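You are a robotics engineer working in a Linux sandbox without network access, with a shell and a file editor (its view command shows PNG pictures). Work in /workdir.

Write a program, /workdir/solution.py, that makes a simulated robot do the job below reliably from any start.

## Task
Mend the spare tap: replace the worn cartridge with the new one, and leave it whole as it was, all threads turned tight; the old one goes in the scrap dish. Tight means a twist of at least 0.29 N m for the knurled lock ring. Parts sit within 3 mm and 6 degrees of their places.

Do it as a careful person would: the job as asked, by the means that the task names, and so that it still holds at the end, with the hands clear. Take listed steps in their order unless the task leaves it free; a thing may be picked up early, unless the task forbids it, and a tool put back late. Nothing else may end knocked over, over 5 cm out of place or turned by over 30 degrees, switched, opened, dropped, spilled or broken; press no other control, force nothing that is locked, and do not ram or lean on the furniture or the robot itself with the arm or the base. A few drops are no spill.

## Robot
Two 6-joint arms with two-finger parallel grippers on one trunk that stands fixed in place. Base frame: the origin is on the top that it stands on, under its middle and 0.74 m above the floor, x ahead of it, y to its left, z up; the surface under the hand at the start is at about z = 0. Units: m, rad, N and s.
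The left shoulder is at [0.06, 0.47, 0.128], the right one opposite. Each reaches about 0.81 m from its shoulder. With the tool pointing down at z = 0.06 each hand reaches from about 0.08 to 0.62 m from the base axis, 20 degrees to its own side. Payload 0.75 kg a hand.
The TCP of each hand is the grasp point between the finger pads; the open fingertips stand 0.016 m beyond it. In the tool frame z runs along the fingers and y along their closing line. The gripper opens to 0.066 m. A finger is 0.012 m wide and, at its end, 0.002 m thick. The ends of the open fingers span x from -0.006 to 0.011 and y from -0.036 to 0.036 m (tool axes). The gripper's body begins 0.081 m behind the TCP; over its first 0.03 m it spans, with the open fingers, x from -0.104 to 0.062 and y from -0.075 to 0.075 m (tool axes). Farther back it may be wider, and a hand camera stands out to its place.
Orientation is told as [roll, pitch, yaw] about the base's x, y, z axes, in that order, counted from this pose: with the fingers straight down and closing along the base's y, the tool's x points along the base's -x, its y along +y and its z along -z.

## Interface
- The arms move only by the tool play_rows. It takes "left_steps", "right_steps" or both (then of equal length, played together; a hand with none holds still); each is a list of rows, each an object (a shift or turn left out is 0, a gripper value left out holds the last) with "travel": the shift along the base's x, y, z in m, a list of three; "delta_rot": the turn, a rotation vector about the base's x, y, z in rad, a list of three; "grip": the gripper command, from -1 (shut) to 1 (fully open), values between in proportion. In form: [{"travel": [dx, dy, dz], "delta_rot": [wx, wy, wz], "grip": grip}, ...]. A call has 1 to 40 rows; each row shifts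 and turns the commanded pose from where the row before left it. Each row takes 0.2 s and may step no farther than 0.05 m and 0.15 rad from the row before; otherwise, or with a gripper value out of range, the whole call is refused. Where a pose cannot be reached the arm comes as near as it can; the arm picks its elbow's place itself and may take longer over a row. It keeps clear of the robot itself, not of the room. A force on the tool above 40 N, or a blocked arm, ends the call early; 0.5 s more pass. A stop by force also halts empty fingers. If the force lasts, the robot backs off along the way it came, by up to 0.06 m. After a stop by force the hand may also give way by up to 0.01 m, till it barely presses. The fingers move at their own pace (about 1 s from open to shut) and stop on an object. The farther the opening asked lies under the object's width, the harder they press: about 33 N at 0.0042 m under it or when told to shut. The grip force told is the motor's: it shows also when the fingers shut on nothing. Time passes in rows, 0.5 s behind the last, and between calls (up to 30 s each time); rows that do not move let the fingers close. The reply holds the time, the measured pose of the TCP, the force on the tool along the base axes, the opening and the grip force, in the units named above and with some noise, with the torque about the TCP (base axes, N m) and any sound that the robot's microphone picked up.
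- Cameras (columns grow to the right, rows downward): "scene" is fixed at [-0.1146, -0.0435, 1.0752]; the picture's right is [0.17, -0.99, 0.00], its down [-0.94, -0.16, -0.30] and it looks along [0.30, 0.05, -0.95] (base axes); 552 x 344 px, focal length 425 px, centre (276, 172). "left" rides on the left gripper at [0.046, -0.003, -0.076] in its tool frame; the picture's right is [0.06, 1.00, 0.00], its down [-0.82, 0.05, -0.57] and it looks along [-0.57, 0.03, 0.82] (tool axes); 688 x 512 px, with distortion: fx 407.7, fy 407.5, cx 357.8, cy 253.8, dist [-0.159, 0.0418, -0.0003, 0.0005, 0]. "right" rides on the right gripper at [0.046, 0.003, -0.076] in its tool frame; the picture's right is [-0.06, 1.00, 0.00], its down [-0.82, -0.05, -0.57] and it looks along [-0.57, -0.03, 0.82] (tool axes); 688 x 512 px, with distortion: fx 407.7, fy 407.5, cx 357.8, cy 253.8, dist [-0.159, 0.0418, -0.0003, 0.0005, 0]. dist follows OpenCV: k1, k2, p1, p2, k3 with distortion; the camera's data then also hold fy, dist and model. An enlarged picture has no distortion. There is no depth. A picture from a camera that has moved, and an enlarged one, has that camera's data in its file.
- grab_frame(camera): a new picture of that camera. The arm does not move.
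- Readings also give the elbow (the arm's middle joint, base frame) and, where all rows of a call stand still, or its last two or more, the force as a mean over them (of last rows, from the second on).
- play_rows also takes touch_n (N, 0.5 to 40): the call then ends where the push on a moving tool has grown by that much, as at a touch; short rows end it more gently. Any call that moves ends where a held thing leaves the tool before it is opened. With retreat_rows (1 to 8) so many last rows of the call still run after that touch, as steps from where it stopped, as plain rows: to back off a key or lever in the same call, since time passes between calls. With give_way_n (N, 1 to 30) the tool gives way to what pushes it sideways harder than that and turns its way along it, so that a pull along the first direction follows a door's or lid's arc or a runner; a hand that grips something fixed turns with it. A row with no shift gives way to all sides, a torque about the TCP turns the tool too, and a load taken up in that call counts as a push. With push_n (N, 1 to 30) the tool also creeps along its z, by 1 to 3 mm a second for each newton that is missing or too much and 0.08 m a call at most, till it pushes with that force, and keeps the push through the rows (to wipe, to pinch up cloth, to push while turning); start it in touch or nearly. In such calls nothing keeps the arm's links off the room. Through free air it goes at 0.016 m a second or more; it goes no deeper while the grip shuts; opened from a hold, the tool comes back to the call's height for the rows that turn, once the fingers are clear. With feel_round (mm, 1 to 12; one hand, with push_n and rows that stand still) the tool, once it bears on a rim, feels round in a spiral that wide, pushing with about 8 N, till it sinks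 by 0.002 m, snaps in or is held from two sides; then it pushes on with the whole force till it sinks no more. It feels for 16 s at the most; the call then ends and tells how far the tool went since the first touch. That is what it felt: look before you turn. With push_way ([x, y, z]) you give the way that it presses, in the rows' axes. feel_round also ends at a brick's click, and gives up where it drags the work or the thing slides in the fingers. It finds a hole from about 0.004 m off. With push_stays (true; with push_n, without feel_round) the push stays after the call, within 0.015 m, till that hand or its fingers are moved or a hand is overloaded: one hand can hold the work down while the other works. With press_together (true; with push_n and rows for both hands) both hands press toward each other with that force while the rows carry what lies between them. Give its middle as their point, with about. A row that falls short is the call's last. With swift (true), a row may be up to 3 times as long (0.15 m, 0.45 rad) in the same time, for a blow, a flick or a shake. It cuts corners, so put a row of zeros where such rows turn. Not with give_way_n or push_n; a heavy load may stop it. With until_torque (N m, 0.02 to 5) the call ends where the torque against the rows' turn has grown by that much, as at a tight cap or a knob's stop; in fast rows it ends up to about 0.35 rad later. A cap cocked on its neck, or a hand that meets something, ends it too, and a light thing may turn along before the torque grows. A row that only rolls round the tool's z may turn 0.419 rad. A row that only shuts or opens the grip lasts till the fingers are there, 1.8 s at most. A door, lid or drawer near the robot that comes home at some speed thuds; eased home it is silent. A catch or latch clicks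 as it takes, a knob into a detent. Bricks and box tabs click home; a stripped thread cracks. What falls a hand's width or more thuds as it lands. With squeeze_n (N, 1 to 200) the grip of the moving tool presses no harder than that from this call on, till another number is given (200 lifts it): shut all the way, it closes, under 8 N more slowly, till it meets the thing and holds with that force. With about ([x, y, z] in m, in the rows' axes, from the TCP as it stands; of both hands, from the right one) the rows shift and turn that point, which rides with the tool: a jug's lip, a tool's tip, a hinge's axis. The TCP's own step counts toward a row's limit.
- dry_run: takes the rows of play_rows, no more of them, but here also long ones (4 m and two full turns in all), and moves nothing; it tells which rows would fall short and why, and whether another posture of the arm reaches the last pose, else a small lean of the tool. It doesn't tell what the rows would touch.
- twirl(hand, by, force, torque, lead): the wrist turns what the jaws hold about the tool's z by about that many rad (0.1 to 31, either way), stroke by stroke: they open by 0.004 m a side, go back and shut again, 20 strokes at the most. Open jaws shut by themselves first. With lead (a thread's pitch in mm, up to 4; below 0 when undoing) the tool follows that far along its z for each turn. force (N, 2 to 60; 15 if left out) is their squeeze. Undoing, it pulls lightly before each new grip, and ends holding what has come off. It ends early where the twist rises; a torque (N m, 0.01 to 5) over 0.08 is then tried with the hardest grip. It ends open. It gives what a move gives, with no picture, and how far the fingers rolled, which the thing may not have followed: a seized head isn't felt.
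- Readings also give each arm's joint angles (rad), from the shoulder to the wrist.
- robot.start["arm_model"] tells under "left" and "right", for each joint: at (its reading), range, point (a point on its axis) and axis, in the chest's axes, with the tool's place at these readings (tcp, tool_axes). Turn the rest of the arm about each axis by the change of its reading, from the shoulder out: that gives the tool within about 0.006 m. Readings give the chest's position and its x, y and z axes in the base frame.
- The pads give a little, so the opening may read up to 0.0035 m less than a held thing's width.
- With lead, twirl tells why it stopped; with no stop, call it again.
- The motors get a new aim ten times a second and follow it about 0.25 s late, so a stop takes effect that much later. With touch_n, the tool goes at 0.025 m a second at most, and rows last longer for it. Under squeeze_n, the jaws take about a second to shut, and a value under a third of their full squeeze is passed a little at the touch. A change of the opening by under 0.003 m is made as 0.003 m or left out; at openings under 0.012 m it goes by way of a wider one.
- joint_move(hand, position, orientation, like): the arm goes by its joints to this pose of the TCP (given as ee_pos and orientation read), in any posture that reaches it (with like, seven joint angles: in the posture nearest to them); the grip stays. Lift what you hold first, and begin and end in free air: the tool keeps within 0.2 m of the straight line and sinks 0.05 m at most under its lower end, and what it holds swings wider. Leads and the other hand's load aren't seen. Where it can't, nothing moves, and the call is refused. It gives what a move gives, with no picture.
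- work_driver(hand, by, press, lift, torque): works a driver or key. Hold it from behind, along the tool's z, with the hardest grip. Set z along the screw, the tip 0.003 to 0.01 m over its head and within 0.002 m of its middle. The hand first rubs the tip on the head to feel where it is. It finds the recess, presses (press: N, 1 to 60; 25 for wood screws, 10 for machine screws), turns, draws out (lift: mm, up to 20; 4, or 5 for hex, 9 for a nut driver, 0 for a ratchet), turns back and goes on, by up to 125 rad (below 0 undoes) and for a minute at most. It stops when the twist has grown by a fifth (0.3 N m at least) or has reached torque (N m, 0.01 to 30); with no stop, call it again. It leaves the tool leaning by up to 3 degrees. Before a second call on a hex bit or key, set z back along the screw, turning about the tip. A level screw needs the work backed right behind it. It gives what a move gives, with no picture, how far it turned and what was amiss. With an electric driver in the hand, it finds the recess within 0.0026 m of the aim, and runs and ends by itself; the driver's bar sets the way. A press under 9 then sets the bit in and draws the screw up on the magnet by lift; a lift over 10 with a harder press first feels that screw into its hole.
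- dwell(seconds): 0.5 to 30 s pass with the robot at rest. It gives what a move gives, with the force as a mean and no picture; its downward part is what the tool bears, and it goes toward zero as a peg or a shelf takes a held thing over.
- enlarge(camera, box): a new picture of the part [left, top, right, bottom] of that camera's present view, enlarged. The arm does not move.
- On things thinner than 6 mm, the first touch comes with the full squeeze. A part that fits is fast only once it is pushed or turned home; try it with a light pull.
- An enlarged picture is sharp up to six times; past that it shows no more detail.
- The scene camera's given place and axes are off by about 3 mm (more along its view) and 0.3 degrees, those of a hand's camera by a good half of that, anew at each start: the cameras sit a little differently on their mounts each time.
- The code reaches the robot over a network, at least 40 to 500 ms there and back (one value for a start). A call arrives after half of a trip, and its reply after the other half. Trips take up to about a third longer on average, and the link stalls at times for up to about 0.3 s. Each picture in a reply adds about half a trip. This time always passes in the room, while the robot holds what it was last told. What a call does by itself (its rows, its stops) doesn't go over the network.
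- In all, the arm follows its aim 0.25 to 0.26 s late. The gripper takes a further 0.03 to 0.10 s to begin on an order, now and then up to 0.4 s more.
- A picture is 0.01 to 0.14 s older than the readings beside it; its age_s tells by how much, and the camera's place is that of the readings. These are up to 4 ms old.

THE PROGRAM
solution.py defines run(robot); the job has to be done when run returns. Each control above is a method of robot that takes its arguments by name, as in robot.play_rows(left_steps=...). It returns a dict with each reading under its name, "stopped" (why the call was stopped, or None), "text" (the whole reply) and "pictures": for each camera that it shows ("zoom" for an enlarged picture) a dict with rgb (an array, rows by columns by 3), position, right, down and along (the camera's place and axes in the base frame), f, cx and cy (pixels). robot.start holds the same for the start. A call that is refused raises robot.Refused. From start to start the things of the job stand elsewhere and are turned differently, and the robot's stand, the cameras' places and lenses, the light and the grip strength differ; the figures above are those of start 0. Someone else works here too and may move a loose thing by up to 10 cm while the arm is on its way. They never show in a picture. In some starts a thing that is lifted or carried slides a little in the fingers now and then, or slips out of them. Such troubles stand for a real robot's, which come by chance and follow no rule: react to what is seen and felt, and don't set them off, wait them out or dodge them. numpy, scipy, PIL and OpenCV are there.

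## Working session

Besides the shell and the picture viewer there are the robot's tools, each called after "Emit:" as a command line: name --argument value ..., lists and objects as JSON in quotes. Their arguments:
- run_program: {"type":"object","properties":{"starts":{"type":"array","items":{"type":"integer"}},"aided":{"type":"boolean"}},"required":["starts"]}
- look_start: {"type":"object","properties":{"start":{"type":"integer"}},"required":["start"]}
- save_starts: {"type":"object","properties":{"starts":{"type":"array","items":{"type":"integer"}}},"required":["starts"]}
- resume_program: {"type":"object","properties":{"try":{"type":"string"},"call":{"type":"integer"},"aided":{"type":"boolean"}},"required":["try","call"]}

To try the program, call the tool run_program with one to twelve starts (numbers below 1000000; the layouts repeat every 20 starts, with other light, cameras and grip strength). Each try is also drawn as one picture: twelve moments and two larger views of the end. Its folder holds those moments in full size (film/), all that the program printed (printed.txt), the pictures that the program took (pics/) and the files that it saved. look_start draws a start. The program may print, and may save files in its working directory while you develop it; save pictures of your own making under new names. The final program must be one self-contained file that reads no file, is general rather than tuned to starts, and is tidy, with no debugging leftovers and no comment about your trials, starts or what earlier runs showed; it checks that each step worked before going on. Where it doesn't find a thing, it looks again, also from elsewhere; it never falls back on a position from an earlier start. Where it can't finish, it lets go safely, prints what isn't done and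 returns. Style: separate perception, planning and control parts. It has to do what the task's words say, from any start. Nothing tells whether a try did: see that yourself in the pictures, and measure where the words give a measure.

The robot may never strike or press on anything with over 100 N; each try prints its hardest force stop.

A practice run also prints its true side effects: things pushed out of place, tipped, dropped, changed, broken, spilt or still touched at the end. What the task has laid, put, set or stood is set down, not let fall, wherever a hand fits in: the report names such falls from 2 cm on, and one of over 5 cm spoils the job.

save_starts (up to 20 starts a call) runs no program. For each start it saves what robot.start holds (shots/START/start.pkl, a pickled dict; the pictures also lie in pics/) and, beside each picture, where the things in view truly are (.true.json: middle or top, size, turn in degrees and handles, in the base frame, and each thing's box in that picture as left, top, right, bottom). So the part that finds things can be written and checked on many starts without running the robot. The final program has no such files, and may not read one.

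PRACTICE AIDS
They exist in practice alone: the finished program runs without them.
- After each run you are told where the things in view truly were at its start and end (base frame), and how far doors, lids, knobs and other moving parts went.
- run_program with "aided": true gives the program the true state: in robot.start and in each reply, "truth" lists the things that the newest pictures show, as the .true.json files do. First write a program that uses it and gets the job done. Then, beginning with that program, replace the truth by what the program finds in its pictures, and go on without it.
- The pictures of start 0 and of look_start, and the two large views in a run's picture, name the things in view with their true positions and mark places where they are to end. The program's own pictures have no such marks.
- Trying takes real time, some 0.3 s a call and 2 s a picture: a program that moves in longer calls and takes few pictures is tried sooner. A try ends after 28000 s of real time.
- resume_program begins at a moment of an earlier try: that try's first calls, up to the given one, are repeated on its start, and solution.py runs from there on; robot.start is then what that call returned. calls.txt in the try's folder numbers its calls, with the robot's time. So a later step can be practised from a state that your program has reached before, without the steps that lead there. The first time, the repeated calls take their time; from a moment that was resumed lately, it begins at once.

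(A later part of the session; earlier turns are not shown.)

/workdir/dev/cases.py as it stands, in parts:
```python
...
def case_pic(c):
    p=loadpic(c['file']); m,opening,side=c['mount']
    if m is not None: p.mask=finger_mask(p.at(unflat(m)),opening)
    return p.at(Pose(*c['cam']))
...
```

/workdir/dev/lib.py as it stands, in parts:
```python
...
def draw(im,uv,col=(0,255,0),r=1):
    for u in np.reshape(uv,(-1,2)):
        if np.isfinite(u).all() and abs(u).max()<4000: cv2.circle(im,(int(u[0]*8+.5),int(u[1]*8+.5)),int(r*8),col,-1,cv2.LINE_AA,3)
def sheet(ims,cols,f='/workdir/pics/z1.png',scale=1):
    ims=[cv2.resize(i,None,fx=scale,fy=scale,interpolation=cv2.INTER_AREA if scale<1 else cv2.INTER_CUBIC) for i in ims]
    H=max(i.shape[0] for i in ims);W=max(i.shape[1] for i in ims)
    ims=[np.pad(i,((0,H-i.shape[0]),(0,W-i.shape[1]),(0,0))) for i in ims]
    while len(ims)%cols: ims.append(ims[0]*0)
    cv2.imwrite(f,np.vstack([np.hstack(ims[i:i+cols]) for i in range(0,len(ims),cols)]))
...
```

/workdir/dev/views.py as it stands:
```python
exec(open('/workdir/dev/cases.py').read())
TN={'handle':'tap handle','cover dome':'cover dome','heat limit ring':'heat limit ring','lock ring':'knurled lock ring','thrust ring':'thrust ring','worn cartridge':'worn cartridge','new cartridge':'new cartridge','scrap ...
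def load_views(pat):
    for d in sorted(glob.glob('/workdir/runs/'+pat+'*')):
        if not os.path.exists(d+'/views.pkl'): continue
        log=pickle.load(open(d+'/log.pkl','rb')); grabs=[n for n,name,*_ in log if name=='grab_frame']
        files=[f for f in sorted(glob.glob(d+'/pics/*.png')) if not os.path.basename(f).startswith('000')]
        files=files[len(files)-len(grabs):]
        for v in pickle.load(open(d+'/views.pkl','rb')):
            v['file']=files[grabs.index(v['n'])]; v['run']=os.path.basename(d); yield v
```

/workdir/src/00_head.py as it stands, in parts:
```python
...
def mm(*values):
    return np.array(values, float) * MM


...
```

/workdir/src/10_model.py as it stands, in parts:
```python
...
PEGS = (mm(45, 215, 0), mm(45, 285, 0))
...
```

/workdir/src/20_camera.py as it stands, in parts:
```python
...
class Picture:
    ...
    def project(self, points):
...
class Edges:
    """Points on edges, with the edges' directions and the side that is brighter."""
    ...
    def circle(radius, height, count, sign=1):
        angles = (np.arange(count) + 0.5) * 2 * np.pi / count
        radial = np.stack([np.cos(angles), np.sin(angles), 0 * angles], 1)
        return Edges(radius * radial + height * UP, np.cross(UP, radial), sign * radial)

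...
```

View /workdir/pics/z1.png

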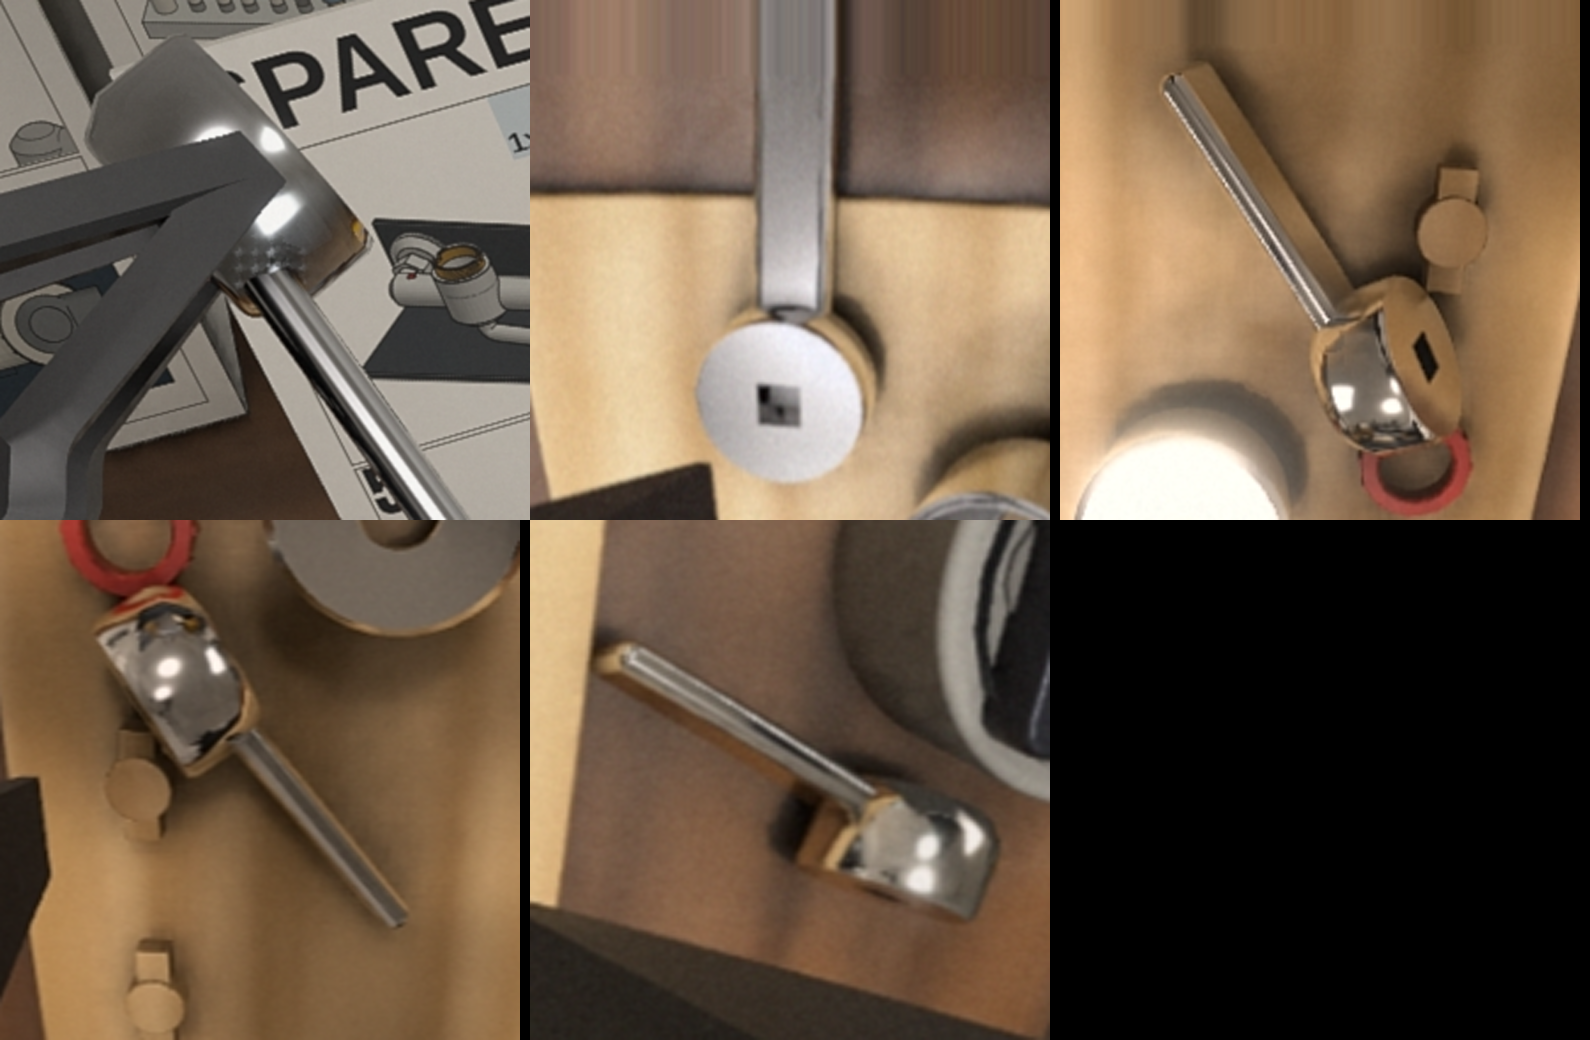

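```bash
cd /workdir; cp -r src src_v1; cat dev/c3.py; python3 - <<'EOF'
exec(open('/workdir/dev/views.py').read())
# peg height and size, flange size from two views
vs=[v for v in load_views('037_start0')]
ims=[]
for v in vs[-5:-1]:
    p=case_pic(v); im=cv2.resize(bgr(p),None,fx=2,fy=2,interpolation=cv2.INTER_CUBIC)
    def d(P,col=(0,255,0)): draw(im,(p.project(P)+.5)*2-.5,col,1)
    for peg in PEGS:
        d(peg+Edges.circle(0.0095,0.034,24).points); d(peg+mm((4,17,18),(-4,17,18),(4,-17,18),(-4,-17,18)),(255,0,255))
    for s in (1,-1):
        a=np.linspace(0,6.28,30); d(np.c_[a*0+0.0645,s*0.075+0.032*np.cos(a),0.066+0.032*np.sin(a)],(0,0,255))
    u=(p.project(mm(45,190,30))*2).astype(int); x,y=np.clip(u-[200,330],0,[976,364]); ims.append(im[y:y+660,x:x+400])
sheet(ims,4)
EOF
```

```text
exec(open('/workdir/dev/cases.py').read())
# re-run recorded cases, report changes
for c in load_cases(sys.argv[1]):
    if len(sys.argv)>2 and sys.argv[2] not in c['part']: continue
    p=case_pic(c); a=unflat(c['args']); s=globals()[c['kind']](p,PARTS[c['part']].shape,*a)
    t=truth_pose(c['part'],c['truth'],c['origin'])
    if abs(s.share-c['share'])>0.02 or len(sys.argv)>2: print(c['run'],c['n'],c['kind'],c['part'],round(c['share'],2),'->',round(s.share,2),s.inliers,t and s.pose and (s.pose.p-t.p)*1000)
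```

View /workdir/pics/z1.png

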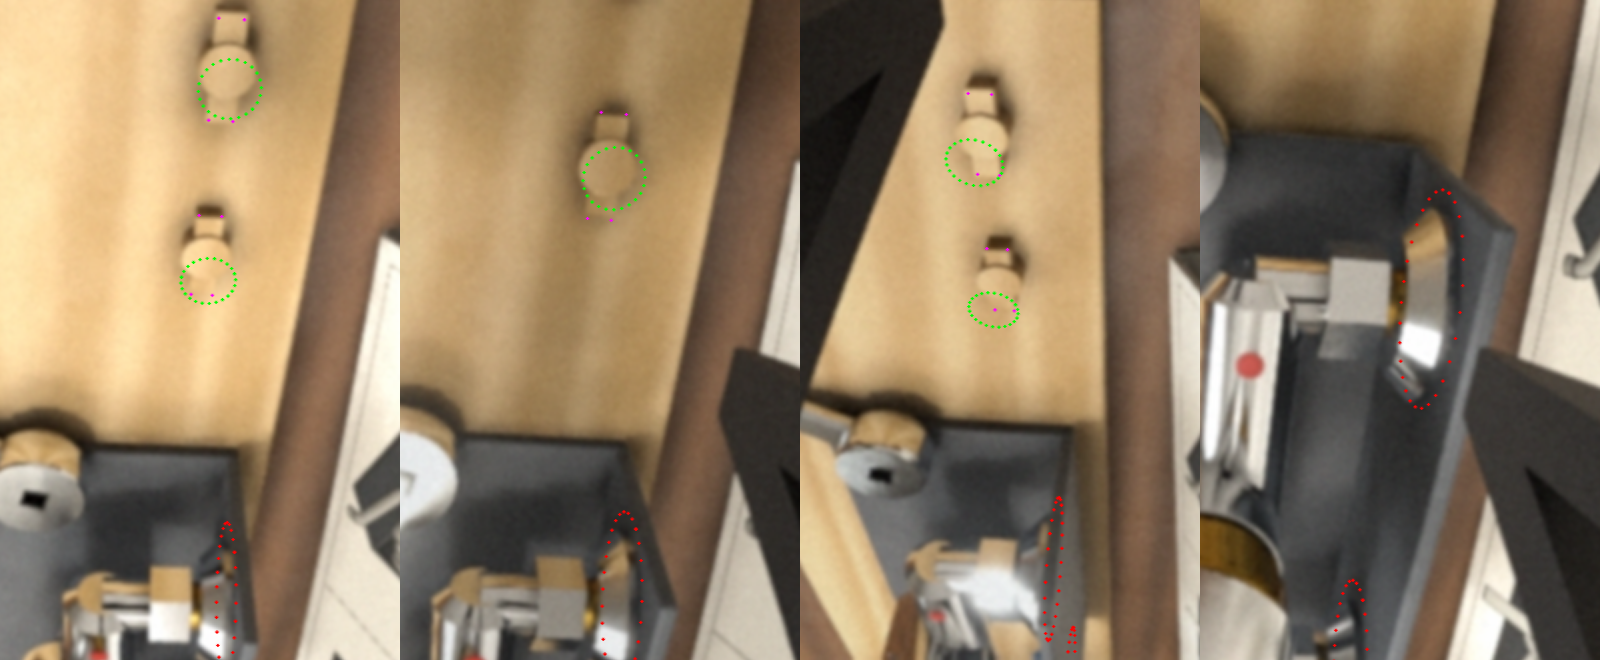

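```bash
cd /workdir && wc -l src/*.py && cat src/00_head.py src/10_model.py src/20_camera.py src/21_bench.py
```

```text
  101 src/00_head.py
   27 src/10_model.py
  201 src/20_camera.py
  204 src/21_bench.py
  190 src/22_shape.py
   36 src/23_parts.py
   83 src/30_calib.py
  102 src/35_plan.py
  172 src/40_arm.py
   94 src/41_hand.py
  363 src/50_job.py
   14 src/90_run.py
 1587 total
"""Replace the cartridge of the spare tap.

The tap is taken apart from the top down, the cartridges are swapped and the
parts go back on in the order of the leaflet.

All places are given in the bench frame: its origin lies on the table under the
tap's axis, x points to the tap's back plate, y along the board to the pegs, z up.
"""
import contextlib
import copy
import itertools
from dataclasses import dataclass

import cv2
import numpy as np
from scipy.spatial.transform import Rotation

MM = 0.001
DEG = np.pi / 180
UP = np.array([0.0, 0.0, 1.0])
FINGERS_DOWN = np.diag([-1.0, 1.0, -1.0])


class Failure(Exception):
    """A step that cannot be finished."""


class Setback(Exception):
    """A step that went wrong and can be tried again."""


def mm(*values):
    return np.array(values, float) * MM


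def unit(vectors):
    return vectors / (np.linalg.norm(vectors, axis=-1, keepdims=True) + 1e-12)


def turn(rotvec):
    return cv2.Rodrigues(np.array(rotvec, float))[0]


def rotvec_of(matrix):
    return Rotation.from_matrix(matrix).as_rotvec()


def wrap(angle, period=2 * np.pi):
    return (angle + period / 2) % period - period / 2


@dataclass
class Pose:
    """A place p and the axes R (as columns) of a frame."""
    p: np.ndarray
    R: np.ndarray

    def __matmul__(self, other):
        return Pose(self.p + self.R @ other.p, self.R @ other.R)

    def inverse(self):
        return Pose(-self.R.T @ self.p, self.R.T)

    def apply(self, points):
        return np.asarray(points) @ self.R.T + self.p

    def moved(self, twist):
        """Shifted by twist[:3] and turned about its own place by twist[3:]."""
        return Pose(self.p + twist[:3], turn(twist[3:]) @ self.R)

    def shifted(self, shift):
        return Pose(self.p + shift, self.R)

    def twist_to(self, other):
        return np.r_[other.p - self.p, rotvec_of(other.R @ self.R.T)]

    def raised_to(self, height):
        return Pose(np.r_[self.p[:2], height], self.R)

    def turned(self, angle):
        """Turned about the upright through its own place."""
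        return Pose(self.p, turn(angle * UP) @ self.R)

    @property
    def yaw(self):
        return np.arctan2(-self.R[0, 1], self.R[1, 1])

    @property
    def tilt(self):
        return np.arccos(min(1.0, abs(self.R[2, 2])))


def upright(place, yaw=0.0):
    return Pose(np.array(place, float), turn(yaw * UP))


def tool_pose(place, yaw):
    """The tool at a place with its fingers straight down."""
    return Pose(np.array(place, float), turn(yaw * UP) @ FINGERS_DOWN)


# =============================================================================
# Shapes of the bench, the parts and the fingers
# =============================================================================

BOARD_TOP = 9 * MM
BOARD_X, BOARD_Y = mm(-115.1, 84.8), 335.4 * MM
PLATE_X, PLATE_Y, PLATE_TOP = mm(-55.1, 70), 109.5 * MM, 16.4 * MM
WALL_FRONT, WALL_TOP = 64.6 * MM, 108.6 * MM
BODY_DOTS = {"red": mm(12, 60, 86.9), "blue": mm(12, -60, 86.9)}
PEGS = (mm(45, 215, 0), mm(45, 285, 0))

# The tap's body, pipes and spout as capsules: (start, end, radius).
TAP_BODY = [(mm(0, 0, 50), mm(0, 0, 110), 31 * MM), (mm(13, -75, 66), mm(13, 75, 66), 23 * MM),
            (mm(13, 75, 66), mm(50, 75, 66), 22 * MM), (mm(13, -75, 66), mm(50, -75, 66), 22 * MM),
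            (mm(0, 0, 38), mm(-35, -155, 38), 14 * MM)]

# A finger at full opening, in the tool frame: three edges at its tip with their free sides.
FULL_OPENING = 66 * MM
FINGER_REACH = 16 * MM
FINGER_EDGES = ((mm(8.15, 34.5, 16.1), mm(10.55, 39.8, 4.1), (1, 0, 1)),
                (mm(6.7, 33, 16.1), mm(-1.9, 33, 16.1), (0, -1, 0)),
                (mm(-1.9, 33, 16.1), mm(-8.7, 34.8, -4.9), (-0.3, -1, 0)))
# Corners of two convex pieces that cover a finger and its carriage in the hand's picture.
FINGER_HULLS = (mm((8, 33, 17), (8, 36, 17), (-3, 33, 17), (-22, 34, -40), (20, 66, -44), (0, 66, -44)),
                mm((20, 37, -44), (20, 66, -44), (-22, 34, -40), (10, 66, -62), (-22, 34, -62)))


# =============================================================================
# Perception
# =============================================================================

def remembered(method):
    """Works a picture's map out only once."""
    def lookup(self, argument):
        key = method.__name__, argument
        if key not in self.kept:
            self.kept[key] = method(self, argument)
    return lookup


class Picture:
    """An image with its lens, and the camera's pose as the robot reads it."""

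    def __init__(self, data):
        self.rgb = cv2.GaussianBlur(np.asarray(data["rgb"], np.float32), (0, 0), 0.8)
        self.size = np.array(self.rgb.shape[1::-1])
        u, _, vt = np.linalg.svd(np.array([data["right"], data["down"], data["along"]], float).T)
        self.pose = Pose(np.array(data["position"], float), u @ vt)
        self.focal = np.array([data["f"], data.get("fy", data["f"])], float)
        self.centre = np.array([data["cx"], data["cy"]], float) - 0.5
        self.dist = np.array(data.get("dist", np.zeros(5)), float)
        self.mask = np.ones(self.rgb.shape[:2], bool)
        self.kept = {}

    def at(self, pose):
        """The same picture with its camera put at another pose."""
        other = copy.copy(self)
        other.pose = pose
        return other

    def project(self, points):
        local = (np.asarray(points) - self.pose.p) @ self.pose.R
        xy = local[..., :2] / np.maximum(local[..., 2:], 1e-3)
        x, y = xy[..., 0], xy[..., 1]
        r2 = np.minimum(x * x + y * y, 2.0)
        k1, k2, p1, p2, k3 = self.dist
        gain = 1 + r2 * (k1 + r2 * (k2 + r2 * k3))
        u = x * gain + 2 * p1 * x * y + p2 * (r2 + 2 * x * x)
        v = y * gain + p1 * (r2 + 2 * y * y) + 2 * p2 * x * y
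        return np.stack([u, v], -1) * self.focal + self.centre

    def shows(self, pixels, margin=5, masked=True):
        """Which pixels lie in the picture and are not behind the fingers."""
        inside = ((pixels > margin) & (pixels < self.size - margin - 1)).all(-1)
        if not masked:
            return inside
        index = np.where(inside[..., None], pixels, 0).astype(int)
        return inside & self.mask[index[..., 1], index[..., 0]]

    def normals(self, points, tangents, outward):
        """Pixels of edge points, and the edges' normals in the picture."""
        pixels = self.project(points)
        along = unit(self.project(points + 1e-4 * tangents) - pixels)
        normal = np.stack([-along[..., 1], along[..., 0]], -1)
        side = ((self.project(points + 1e-4 * outward) - pixels) * normal).sum(-1, keepdims=True)
        return pixels, normal * np.where(side < 0, -1, 1)

    @remembered
    def tone(self, name):
        """A one-channel image of how light, or how warm and light, each pixel is."""
        weights = {"light": (0.5, 0.5, 0), "warm": (2, 0, -1.2)}[name]
        return np.maximum(self.rgb @ np.float32(weights), 0)

    @remembered
    def colour(self, name):
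        """How strongly each pixel has the named colour; from 1 on it clearly has it."""
        r, g, b = self.rgb.transpose(2, 0, 1)
        if name == "yellow":
            return (np.minimum(r, 1.25 * g) - b) / (r + 10) / 0.55
        if name == "grey":
            return 2 - abs(r - b) / (r + 10) / 0.3
        return {"red": r - g - 0.8 * abs(g - b), "blue": b - r}[name] / 25

    @remembered
    def dots(self, colour):
        """Middles of the small round blobs of a colour."""
        strength = self.colour(colour)
        count, labels, stats, _ = cv2.connectedComponentsWithStats((strength > 1).astype(np.uint8))
        dots = []
        for label in range(1, count):
            x, y, w, h, area = stats[label]
            if not (15 <= area <= 1500 and area > 0.6 * w * h and max(w, h) < 2.2 * min(w, h)):
                continue
            window = slice(max(y - 3, 0), y + h + 3), slice(max(x - 3, 0), x + w + 3)
            blob = labels[window] == label
            level = strength[window] / np.percentile(strength[window][blob], 80)
            weight = np.clip((level - 0.35) / 0.3, 0, 1) * cv2.dilate(blob.astype(np.uint8), np.ones((5, 5)))
            moments = cv2.moments(weight.astype(np.float32))
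            dots.append([window[1].start + moments["m10"] / moments["m00"],
                         window[0].start + moments["m01"] / moments["m00"]])
        return np.array(dots).reshape(-1, 2)

    @remembered
    def grain(self, blur):
        """The direction of the nearby edges as the cosine and sine of twice their normal's angle."""
        dy, dx = np.gradient(self.rgb, axis=(0, 1))
        xx, yy, xy = (dx * dx).sum(2), (dy * dy).sum(2), (dx * dy).sum(2)
        grain = np.dstack([xx - yy, 2 * xy]) / (xx + yy + 60)[..., None]
        return cv2.GaussianBlur(grain, (0, 0), blur) * max(1.0, blur / 2)


def sample(image, pixels):
    """Bilinear values of an image at pixels of any array shape."""
    flat = np.asarray(pixels, np.float32).reshape(-1, 2)
    count, width = len(flat), 1024
    grid = np.zeros((count // width + 1, width, 2), np.float32)
    grid.reshape(-1, 2)[:count] = flat
    values = cv2.remap(image, grid, None, cv2.INTER_LINEAR, borderMode=cv2.BORDER_REPLICATE)
    return values.reshape((-1,) + image.shape[2:])[:count].reshape(pixels.shape[:-1] + image.shape[2:])


def find_edges(image, pixels, normals, reach):
    """Offset and strength of the best edge within reach along each normal.

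    In a one-channel image the edge must rise along the normal; in a colour
    image any change of colour counts.
    """
    if not len(pixels):
        return np.zeros(0), np.zeros(0)
    steps = np.arange(-reach - 1.5, reach + 1.51, 0.5)
    along = np.stack([-normals[:, 1], normals[:, 0]], 1)
    grid = (pixels[:, None, None] + steps[None, :, None, None] * normals[:, None, None]
            + np.arange(-2.0, 2.1)[None, None, :, None] * along[:, None, None])
    profile = sample(image, grid).mean(2)
    rise = profile[:, 4:] - profile[:, :-4]
    if rise.ndim == 3:
        rise = np.linalg.norm(rise, axis=2)
    steps = steps[3:-3]
    before, middle, after = rise[:, :-2], rise[:, 1:-1], rise[:, 2:]
    peaks = np.where((middle >= before) & (middle >= after), middle, 0)
    best = (np.sqrt(np.maximum(peaks, 0)) * np.exp(-0.5 * (steps / reach) ** 2)).argmax(1)
    pick = np.arange(len(pixels)), best
    bend = np.minimum(before[pick] - 2 * middle[pick] + after[pick], -1e-6)
    return steps[best] + 0.5 * np.clip(0.5 * (before[pick] - after[pick]) / bend, -1, 1), peaks[pick]


@dataclass
class Edges:
    """Points on edges, with the edges' directions and the side that is brighter."""
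    points: np.ndarray
    tangents: np.ndarray
    outward: np.ndarray

    @staticmethod
    def line(start, end, outward, count):
        points = np.linspace(start, end, count + 2)[1:-1]
        return Edges(points, np.tile(unit(end - start), (count, 1)), np.tile(np.array(outward, float), (count, 1)))

    @staticmethod
    def circle(radius, height, count, sign=1):
        angles = (np.arange(count) + 0.5) * 2 * np.pi / count
        radial = np.stack([np.cos(angles), np.sin(angles), 0 * angles], 1)
        return Edges(radius * radial + height * UP, np.cross(UP, radial), sign * radial)

    @staticmethod
    def join(groups):
        return Edges(*(np.vstack([getattr(g, name) for g in groups]) for name in ("points", "tangents", "outward")))

    def __getitem__(self, keep):
        return Edges(self.points[keep], self.tangents[keep], self.outward[keep])

    def __len__(self):
        return len(self.points)

    def placed(self, pose):
        return Edges(pose.apply(self.points), self.tangents @ pose.R.T, self.outward @ pose.R.T)

    def match(self, picture, image, reach, least):
        """The edge points that were found, with their pixels and normals."""
        pixels, normals = picture.normals(self.points, self.tangents, self.outward)
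        offset, strength = find_edges(image, pixels, normals, reach)
        found = (strength > least) & picture.shows(pixels)
        return found, (pixels + offset[:, None] * normals)[found], normals[found]


def robust_fit(residual, x, information, scale, rounds=3):
    """Gauss-Newton with Cauchy weights and a prior at zero; gives x and the data's information."""
    for _ in range(rounds):
        r = residual(x)
        jacobian = np.array([(residual(x + 1e-6 * e) - r) / 1e-6 for e in np.eye(len(x))]).T
        weighted = jacobian.T / (1 + (r / scale) ** 2)
        normal = weighted @ jacobian
        x = x - np.linalg.solve(normal + information, weighted @ r + information @ x)
    return x, normal


def hidden(points, eye, capsules):
    """Which points lie behind one of the capsules (start, end, radius) as seen from eye."""
    blocked = np.zeros(len(points), bool)
    sight = points[:, None] + (eye - points)[:, None] * np.linspace(0.01, 0.98, 60)[:, None]
    for start, end, radius in capsules:
        axis = end - start
        share = np.clip((sight - start) @ axis / (axis @ axis + 1e-12), 0, 1)
        blocked |= np.linalg.norm(sight - start - share[..., None] * axis, axis=2).min(1) < radius
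    return blocked


BENCH_TONES = "light", "warm"    # the board is lighter than the table, wood is warmer than the stand


def board_edges():
    lines = []
    for side in (1, -1):
        start, end = (np.array([x, side * BOARD_Y, BOARD_TOP]) for x in BOARD_X)
        lines.append(Edges.line(start, end, (0, -side, 0), 30))
    for x, inward in zip(BOARD_X, (1, -1)):
        start, end = (np.array([x, y, BOARD_TOP]) for y in (-BOARD_Y, BOARD_Y))
        lines.append(Edges.line(start, end, (inward, 0, 0), 90))
    return Edges.join(lines)


def stand_edges(eye):
    """The outline of the tap's dark stand as it shows from eye."""
    def line(start, end, outward, count):
        return Edges.line(np.array(start), np.array(end), outward, count)

    front, back = PLATE_X
    z = BOARD_TOP if eye[0] < front else PLATE_TOP
    lines = [line((front, -PLATE_Y, z), (front, PLATE_Y, z), (-1, 0, 0), 40)]
    if eye[0] < back:
        lines.append(line((back, -PLATE_Y, WALL_TOP), (back, PLATE_Y, WALL_TOP), (1, 0, 0), 30))
    if eye[0] < WALL_FRONT - 15 * MM:
        lines.append(line((WALL_FRONT, -PLATE_Y, WALL_TOP), (WALL_FRONT, PLATE_Y, WALL_TOP), (1, 0, 0), 16))
    for side in (1, -1):
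        y, outside = side * PLATE_Y, side * eye[1] > PLATE_Y
        z, x = (BOARD_TOP, back) if outside else (PLATE_TOP, WALL_FRONT)
        lines += [line((front, y, z), (0.05, y, z), (0, side, 0), 24),
                  line((x, y, 0.02), (x, y, WALL_TOP), (outside, side * (not outside), 0), 12)]
    return Edges.join(lines)


def behind_wall(points, eye):
    share = (PLATE_X[1] - 2 * MM - points[:, 0]) / (eye[0] - points[:, 0] + 1e-9)
    crossing = points + (eye - points) * share[:, None]
    return ((share > 0) & (share < 1) & (abs(points[:, 0] - PLATE_X[1]) > 6 * MM)
            & (abs(crossing[:, 1]) < PLATE_Y + 4 * MM) & (crossing[:, 2] < WALL_TOP + 3 * MM))


def stand_pose(offset):
    """The stand's frame from its offset (x, y, turn) on the board."""
    return upright((offset[0], offset[1], 0), offset[2])


def unhidden(edges, picture, stand, things):
    """Those of the bench's edges that neither the tap nor one of the things (shape, pose) covers."""
    edges = edges[picture.shows(picture.project(edges.points))]
    points, eye = stand.inverse().apply(edges.points), stand.inverse().apply(picture.pose.p)
    covered = hidden(points, eye, TAP_BODY) | behind_wall(points, eye)
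    for shape, pose in things:
        covered |= shape.hides(pose.inverse().apply(edges.points), pose.inverse().apply(picture.pose.p), 2 * MM)
    return edges[~covered]


def visible_bench(picture, stand, things):
    """The board's edges and the stand's, as far as they show."""
    outline = stand_edges(stand.inverse().apply(picture.pose.p)).placed(stand)
    return [unhidden(edges, picture, stand, things) for edges in (board_edges(), outline)]


def edge_score(picture, slopes, edges):
    """How well edges agree with the picture's gradient."""
    pixels, normals = picture.normals(edges.points, edges.tangents, edges.outward)
    rise = (sample(slopes, pixels) * normals).sum(-1)
    return (np.tanh(rise) * picture.shows(pixels)).sum(-1)


def slopes_of(image, blur):
    """Gradient of the smoothed log image, scaled so that a clear edge gives about 1."""
    smooth = cv2.GaussianBlur(np.log(image + 10), (0, 0), blur)
    return np.dstack(np.gradient(smooth)[::-1]) * blur * 6


@dataclass
class CameraFit:
    """A change of the camera's pose (six numbers) and of the stand's offset (three)."""
    change: np.ndarray
    information: np.ndarray
    inliers: int
    share: float


def refine_camera(picture, offset, change, covariance, things, reaches):
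    """Moves the camera and the stand till the bench's edges and dots fit."""
    prior = np.linalg.inv(covariance)
    for reach in reaches:
        view, stand = picture.at(picture.pose.moved(change[:6])), stand_pose(offset + change[6:])
        groups = visible_bench(view, stand, things)
        expected = sum(map(len, groups))
        if expected < 12:
            return CameraFit(change, np.zeros((9, 9)), 0, 0.0)
        matches = [edges.match(view, picture.tone(tone), reach, 8) for edges, tone in zip(groups, BENCH_TONES)]
        found, pixels, normals = (np.concatenate(parts) for parts in zip(*matches))
        points, on_stand = Edges.join(groups).points[found], (np.arange(expected) >= len(groups[0]))[found]
        for colour, spot in BODY_DOTS.items():
            pixel = view.project(stand.apply(spot))
            misses = np.linalg.norm(picture.dots(colour) - pixel, axis=1)
            if len(misses) and misses.min() < reach and view.shows(pixel, 10):
                points, on_stand = np.vstack([points] + 2 * [stand.apply(spot)]), np.r_[on_stand, True, True]
                pixels = np.vstack([pixels] + 2 * [picture.dots(colour)[misses.argmin()]])
                normals = np.vstack([normals, 2 * np.eye(2)])

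        def residual(x):
            moved = np.where(on_stand[:, None], (stand_pose(offset + x[6:]) @ stand.inverse()).apply(points), points)
            return ((picture.at(picture.pose.moved(x[:6])).project(moved) - pixels) * normals).sum(1)

        change, information = robust_fit(residual, change, prior, reach / 4)
    inliers = int((abs(residual(change)) < 0.8).sum())
    return CameraFit(change, information, inliers, inliers / expected)


def fit_camera(picture, offset, covariance, things):
    """The correction of a camera's expected pose that the bench in its picture asks for."""
    best = refine_camera(picture, offset, np.zeros(9), covariance, things, (8, 4, 3, 2))
    if np.sqrt(np.trace(covariance[3:6, 3:6])) < 0.015 and best.share > 0.75:
        return best
    changes = np.random.default_rng(0).multivariate_normal(np.zeros(9), covariance, 2000)
    views, scores = [picture.at(picture.pose.moved(change[:6])) for change in changes], 0
    outlines = board_edges(), stand_edges(picture.pose.p).placed(stand_pose(offset))
    for edges, tone in zip(outlines, BENCH_TONES):
        slopes = slopes_of(picture.tone(tone), 5)
        edges = edges[~hidden(edges.points, picture.pose.p, TAP_BODY)][::2]
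        scores += np.array([edge_score(view, slopes, edges) for view in views])
    fits = [refine_camera(picture, offset, changes[i], covariance, things, (16, 8, 4, 3, 2))
            for i in np.argsort(-scores)[:8]]
    return max([best] + fits, key=lambda f: f.inliers - 0.5 * f.change @ np.linalg.solve(covariance, f.change))


def bench_guesses(picture):
    """Poses of the bench in the robot's frame at which its outline suits a picture, the best first."""
    cell, half = 5 * MM, 72
    xs, ys = np.arange(-0.35, 0.95, cell), np.arange(-0.8, 0.8, cell)
    pixels = picture.project(np.stack(np.meshgrid(xs, ys, [BOARD_TOP], indexing="ij"), -1)[:, :, 0])
    slopes = slopes_of(sample(picture.rgb[..., 0].copy(), pixels), 1.3)[..., ::-1]
    size = np.linalg.norm(slopes, axis=2, keepdims=True)
    slopes = (slopes * np.tanh(size) / (size + 1e-6) * picture.shows(pixels, 2)[..., None]).astype(np.float32)
    outline = Edges.join([board_edges()] + 2 * [stand_edges(np.zeros(3))])
    outline = outline[outline.points[:, 2] <= PLATE_TOP]
    peaks = []
    for yaw in np.radians(np.arange(-180, 180, 1.5)):
        edges = outline.placed(upright(np.zeros(3), yaw))
        stamp = np.zeros((2 * half + 1, 2 * half + 1, 2), np.float32)
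        np.add.at(stamp, tuple((np.round(edges.points[:, :2] / cell).astype(int) + half).T), edges.outward[:, :2])
        scores = cv2.matchTemplate(slopes, stamp, cv2.TM_CCORR)
        for _ in range(4):
            _, score, _, (j, i) = cv2.minMaxLoc(scores)
            peaks.append((score, upright([xs[i + half], ys[j + half], 0], yaw)))
            cv2.circle(scores, (j, i), 5, 0, -1)
    guesses = []
    for _, bench in sorted(peaks, key=lambda peak: -peak[0]):
        if all(np.linalg.norm(bench.p - g.p) > 20 * MM or abs(wrap(bench.yaw - g.yaw)) > 5 * DEG for g in guesses):
            guesses.append(bench)
            yield bench


def find_bench(picture):
    """The bench frame in the robot's frame, from a picture of the scene camera, or None."""
    covariance = np.diag([0.03] * 6 + [0.002, 0.002, 0.005]) ** 2
    best, score = None, 35
    for bench in itertools.islice(bench_guesses(picture), 40):
        view = picture.at(bench.inverse() @ picture.pose)
        fit = refine_camera(view, np.zeros(3), np.zeros(9), covariance, [], (8, 5, 3, 2, 2))
        found = picture.pose @ view.pose.moved(fit.change[:6]).inverse()
        if fit.inliers * fit.share ** 2 > score and found.tilt < 8 * DEG:
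            best, score = upright(found.p * [1, 1, 0], found.yaw), fit.inliers * fit.share ** 2
    return best


def finger_edges(opening):
    lines = []
    for side in (1, -1):
        mirror, shift = np.array([1, side, 1]), np.array([0, side * (opening - FULL_OPENING) / 2, 0])
        for start, end, outward in FINGER_EDGES:
            lines.append(Edges.line(start * mirror + shift, end * mirror + shift, outward * mirror, 14)[1:-1])
    return Edges.join(lines)


def fit_mount(picture, opening):
    """The camera's true pose on the tool, from the fingertips; picture.pose is the stated one."""
    image, edges, shift = picture.rgb[..., 0].copy(), finger_edges(opening), np.zeros(3)
    for reach in (20, 12, 6, 3, 3):
        found, pixels, normals = edges.match(picture.at(picture.pose.shifted(shift)), image, reach, 12)

        def residual(x):
            return ((picture.at(picture.pose.shifted(x)).project(edges.points[found]) - pixels) * normals).sum(1)

        shift, information = robust_fit(residual, shift, np.eye(3) / (3 * MM) ** 2, reach / 4)
    good = (abs(residual(shift)) < 0.7).sum() > 0.6 * len(edges)
    return picture.pose.shifted(shift) if good and np.linalg.eigvalsh(information)[0] > (0.3 * MM) ** -2 else None


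def finger_mask(picture, opening):
    """The pixels that the fingers leave free; picture.pose is the camera's pose on the tool."""
    covered = np.zeros(picture.mask.shape, np.uint8)
    for side in (1, -1):
        for corners in FINGER_HULLS:
            corners = (corners + [0, (opening - FULL_OPENING) / 2, 0]) * [1, side, 1]
            pixels = np.clip(picture.project(corners), -3000, 3000)
            cv2.fillConvexPoly(covered, cv2.convexHull(pixels.astype(np.int32)), 1)
    return cv2.dilate(covered, np.ones((9, 9), np.uint8)) == 0
```

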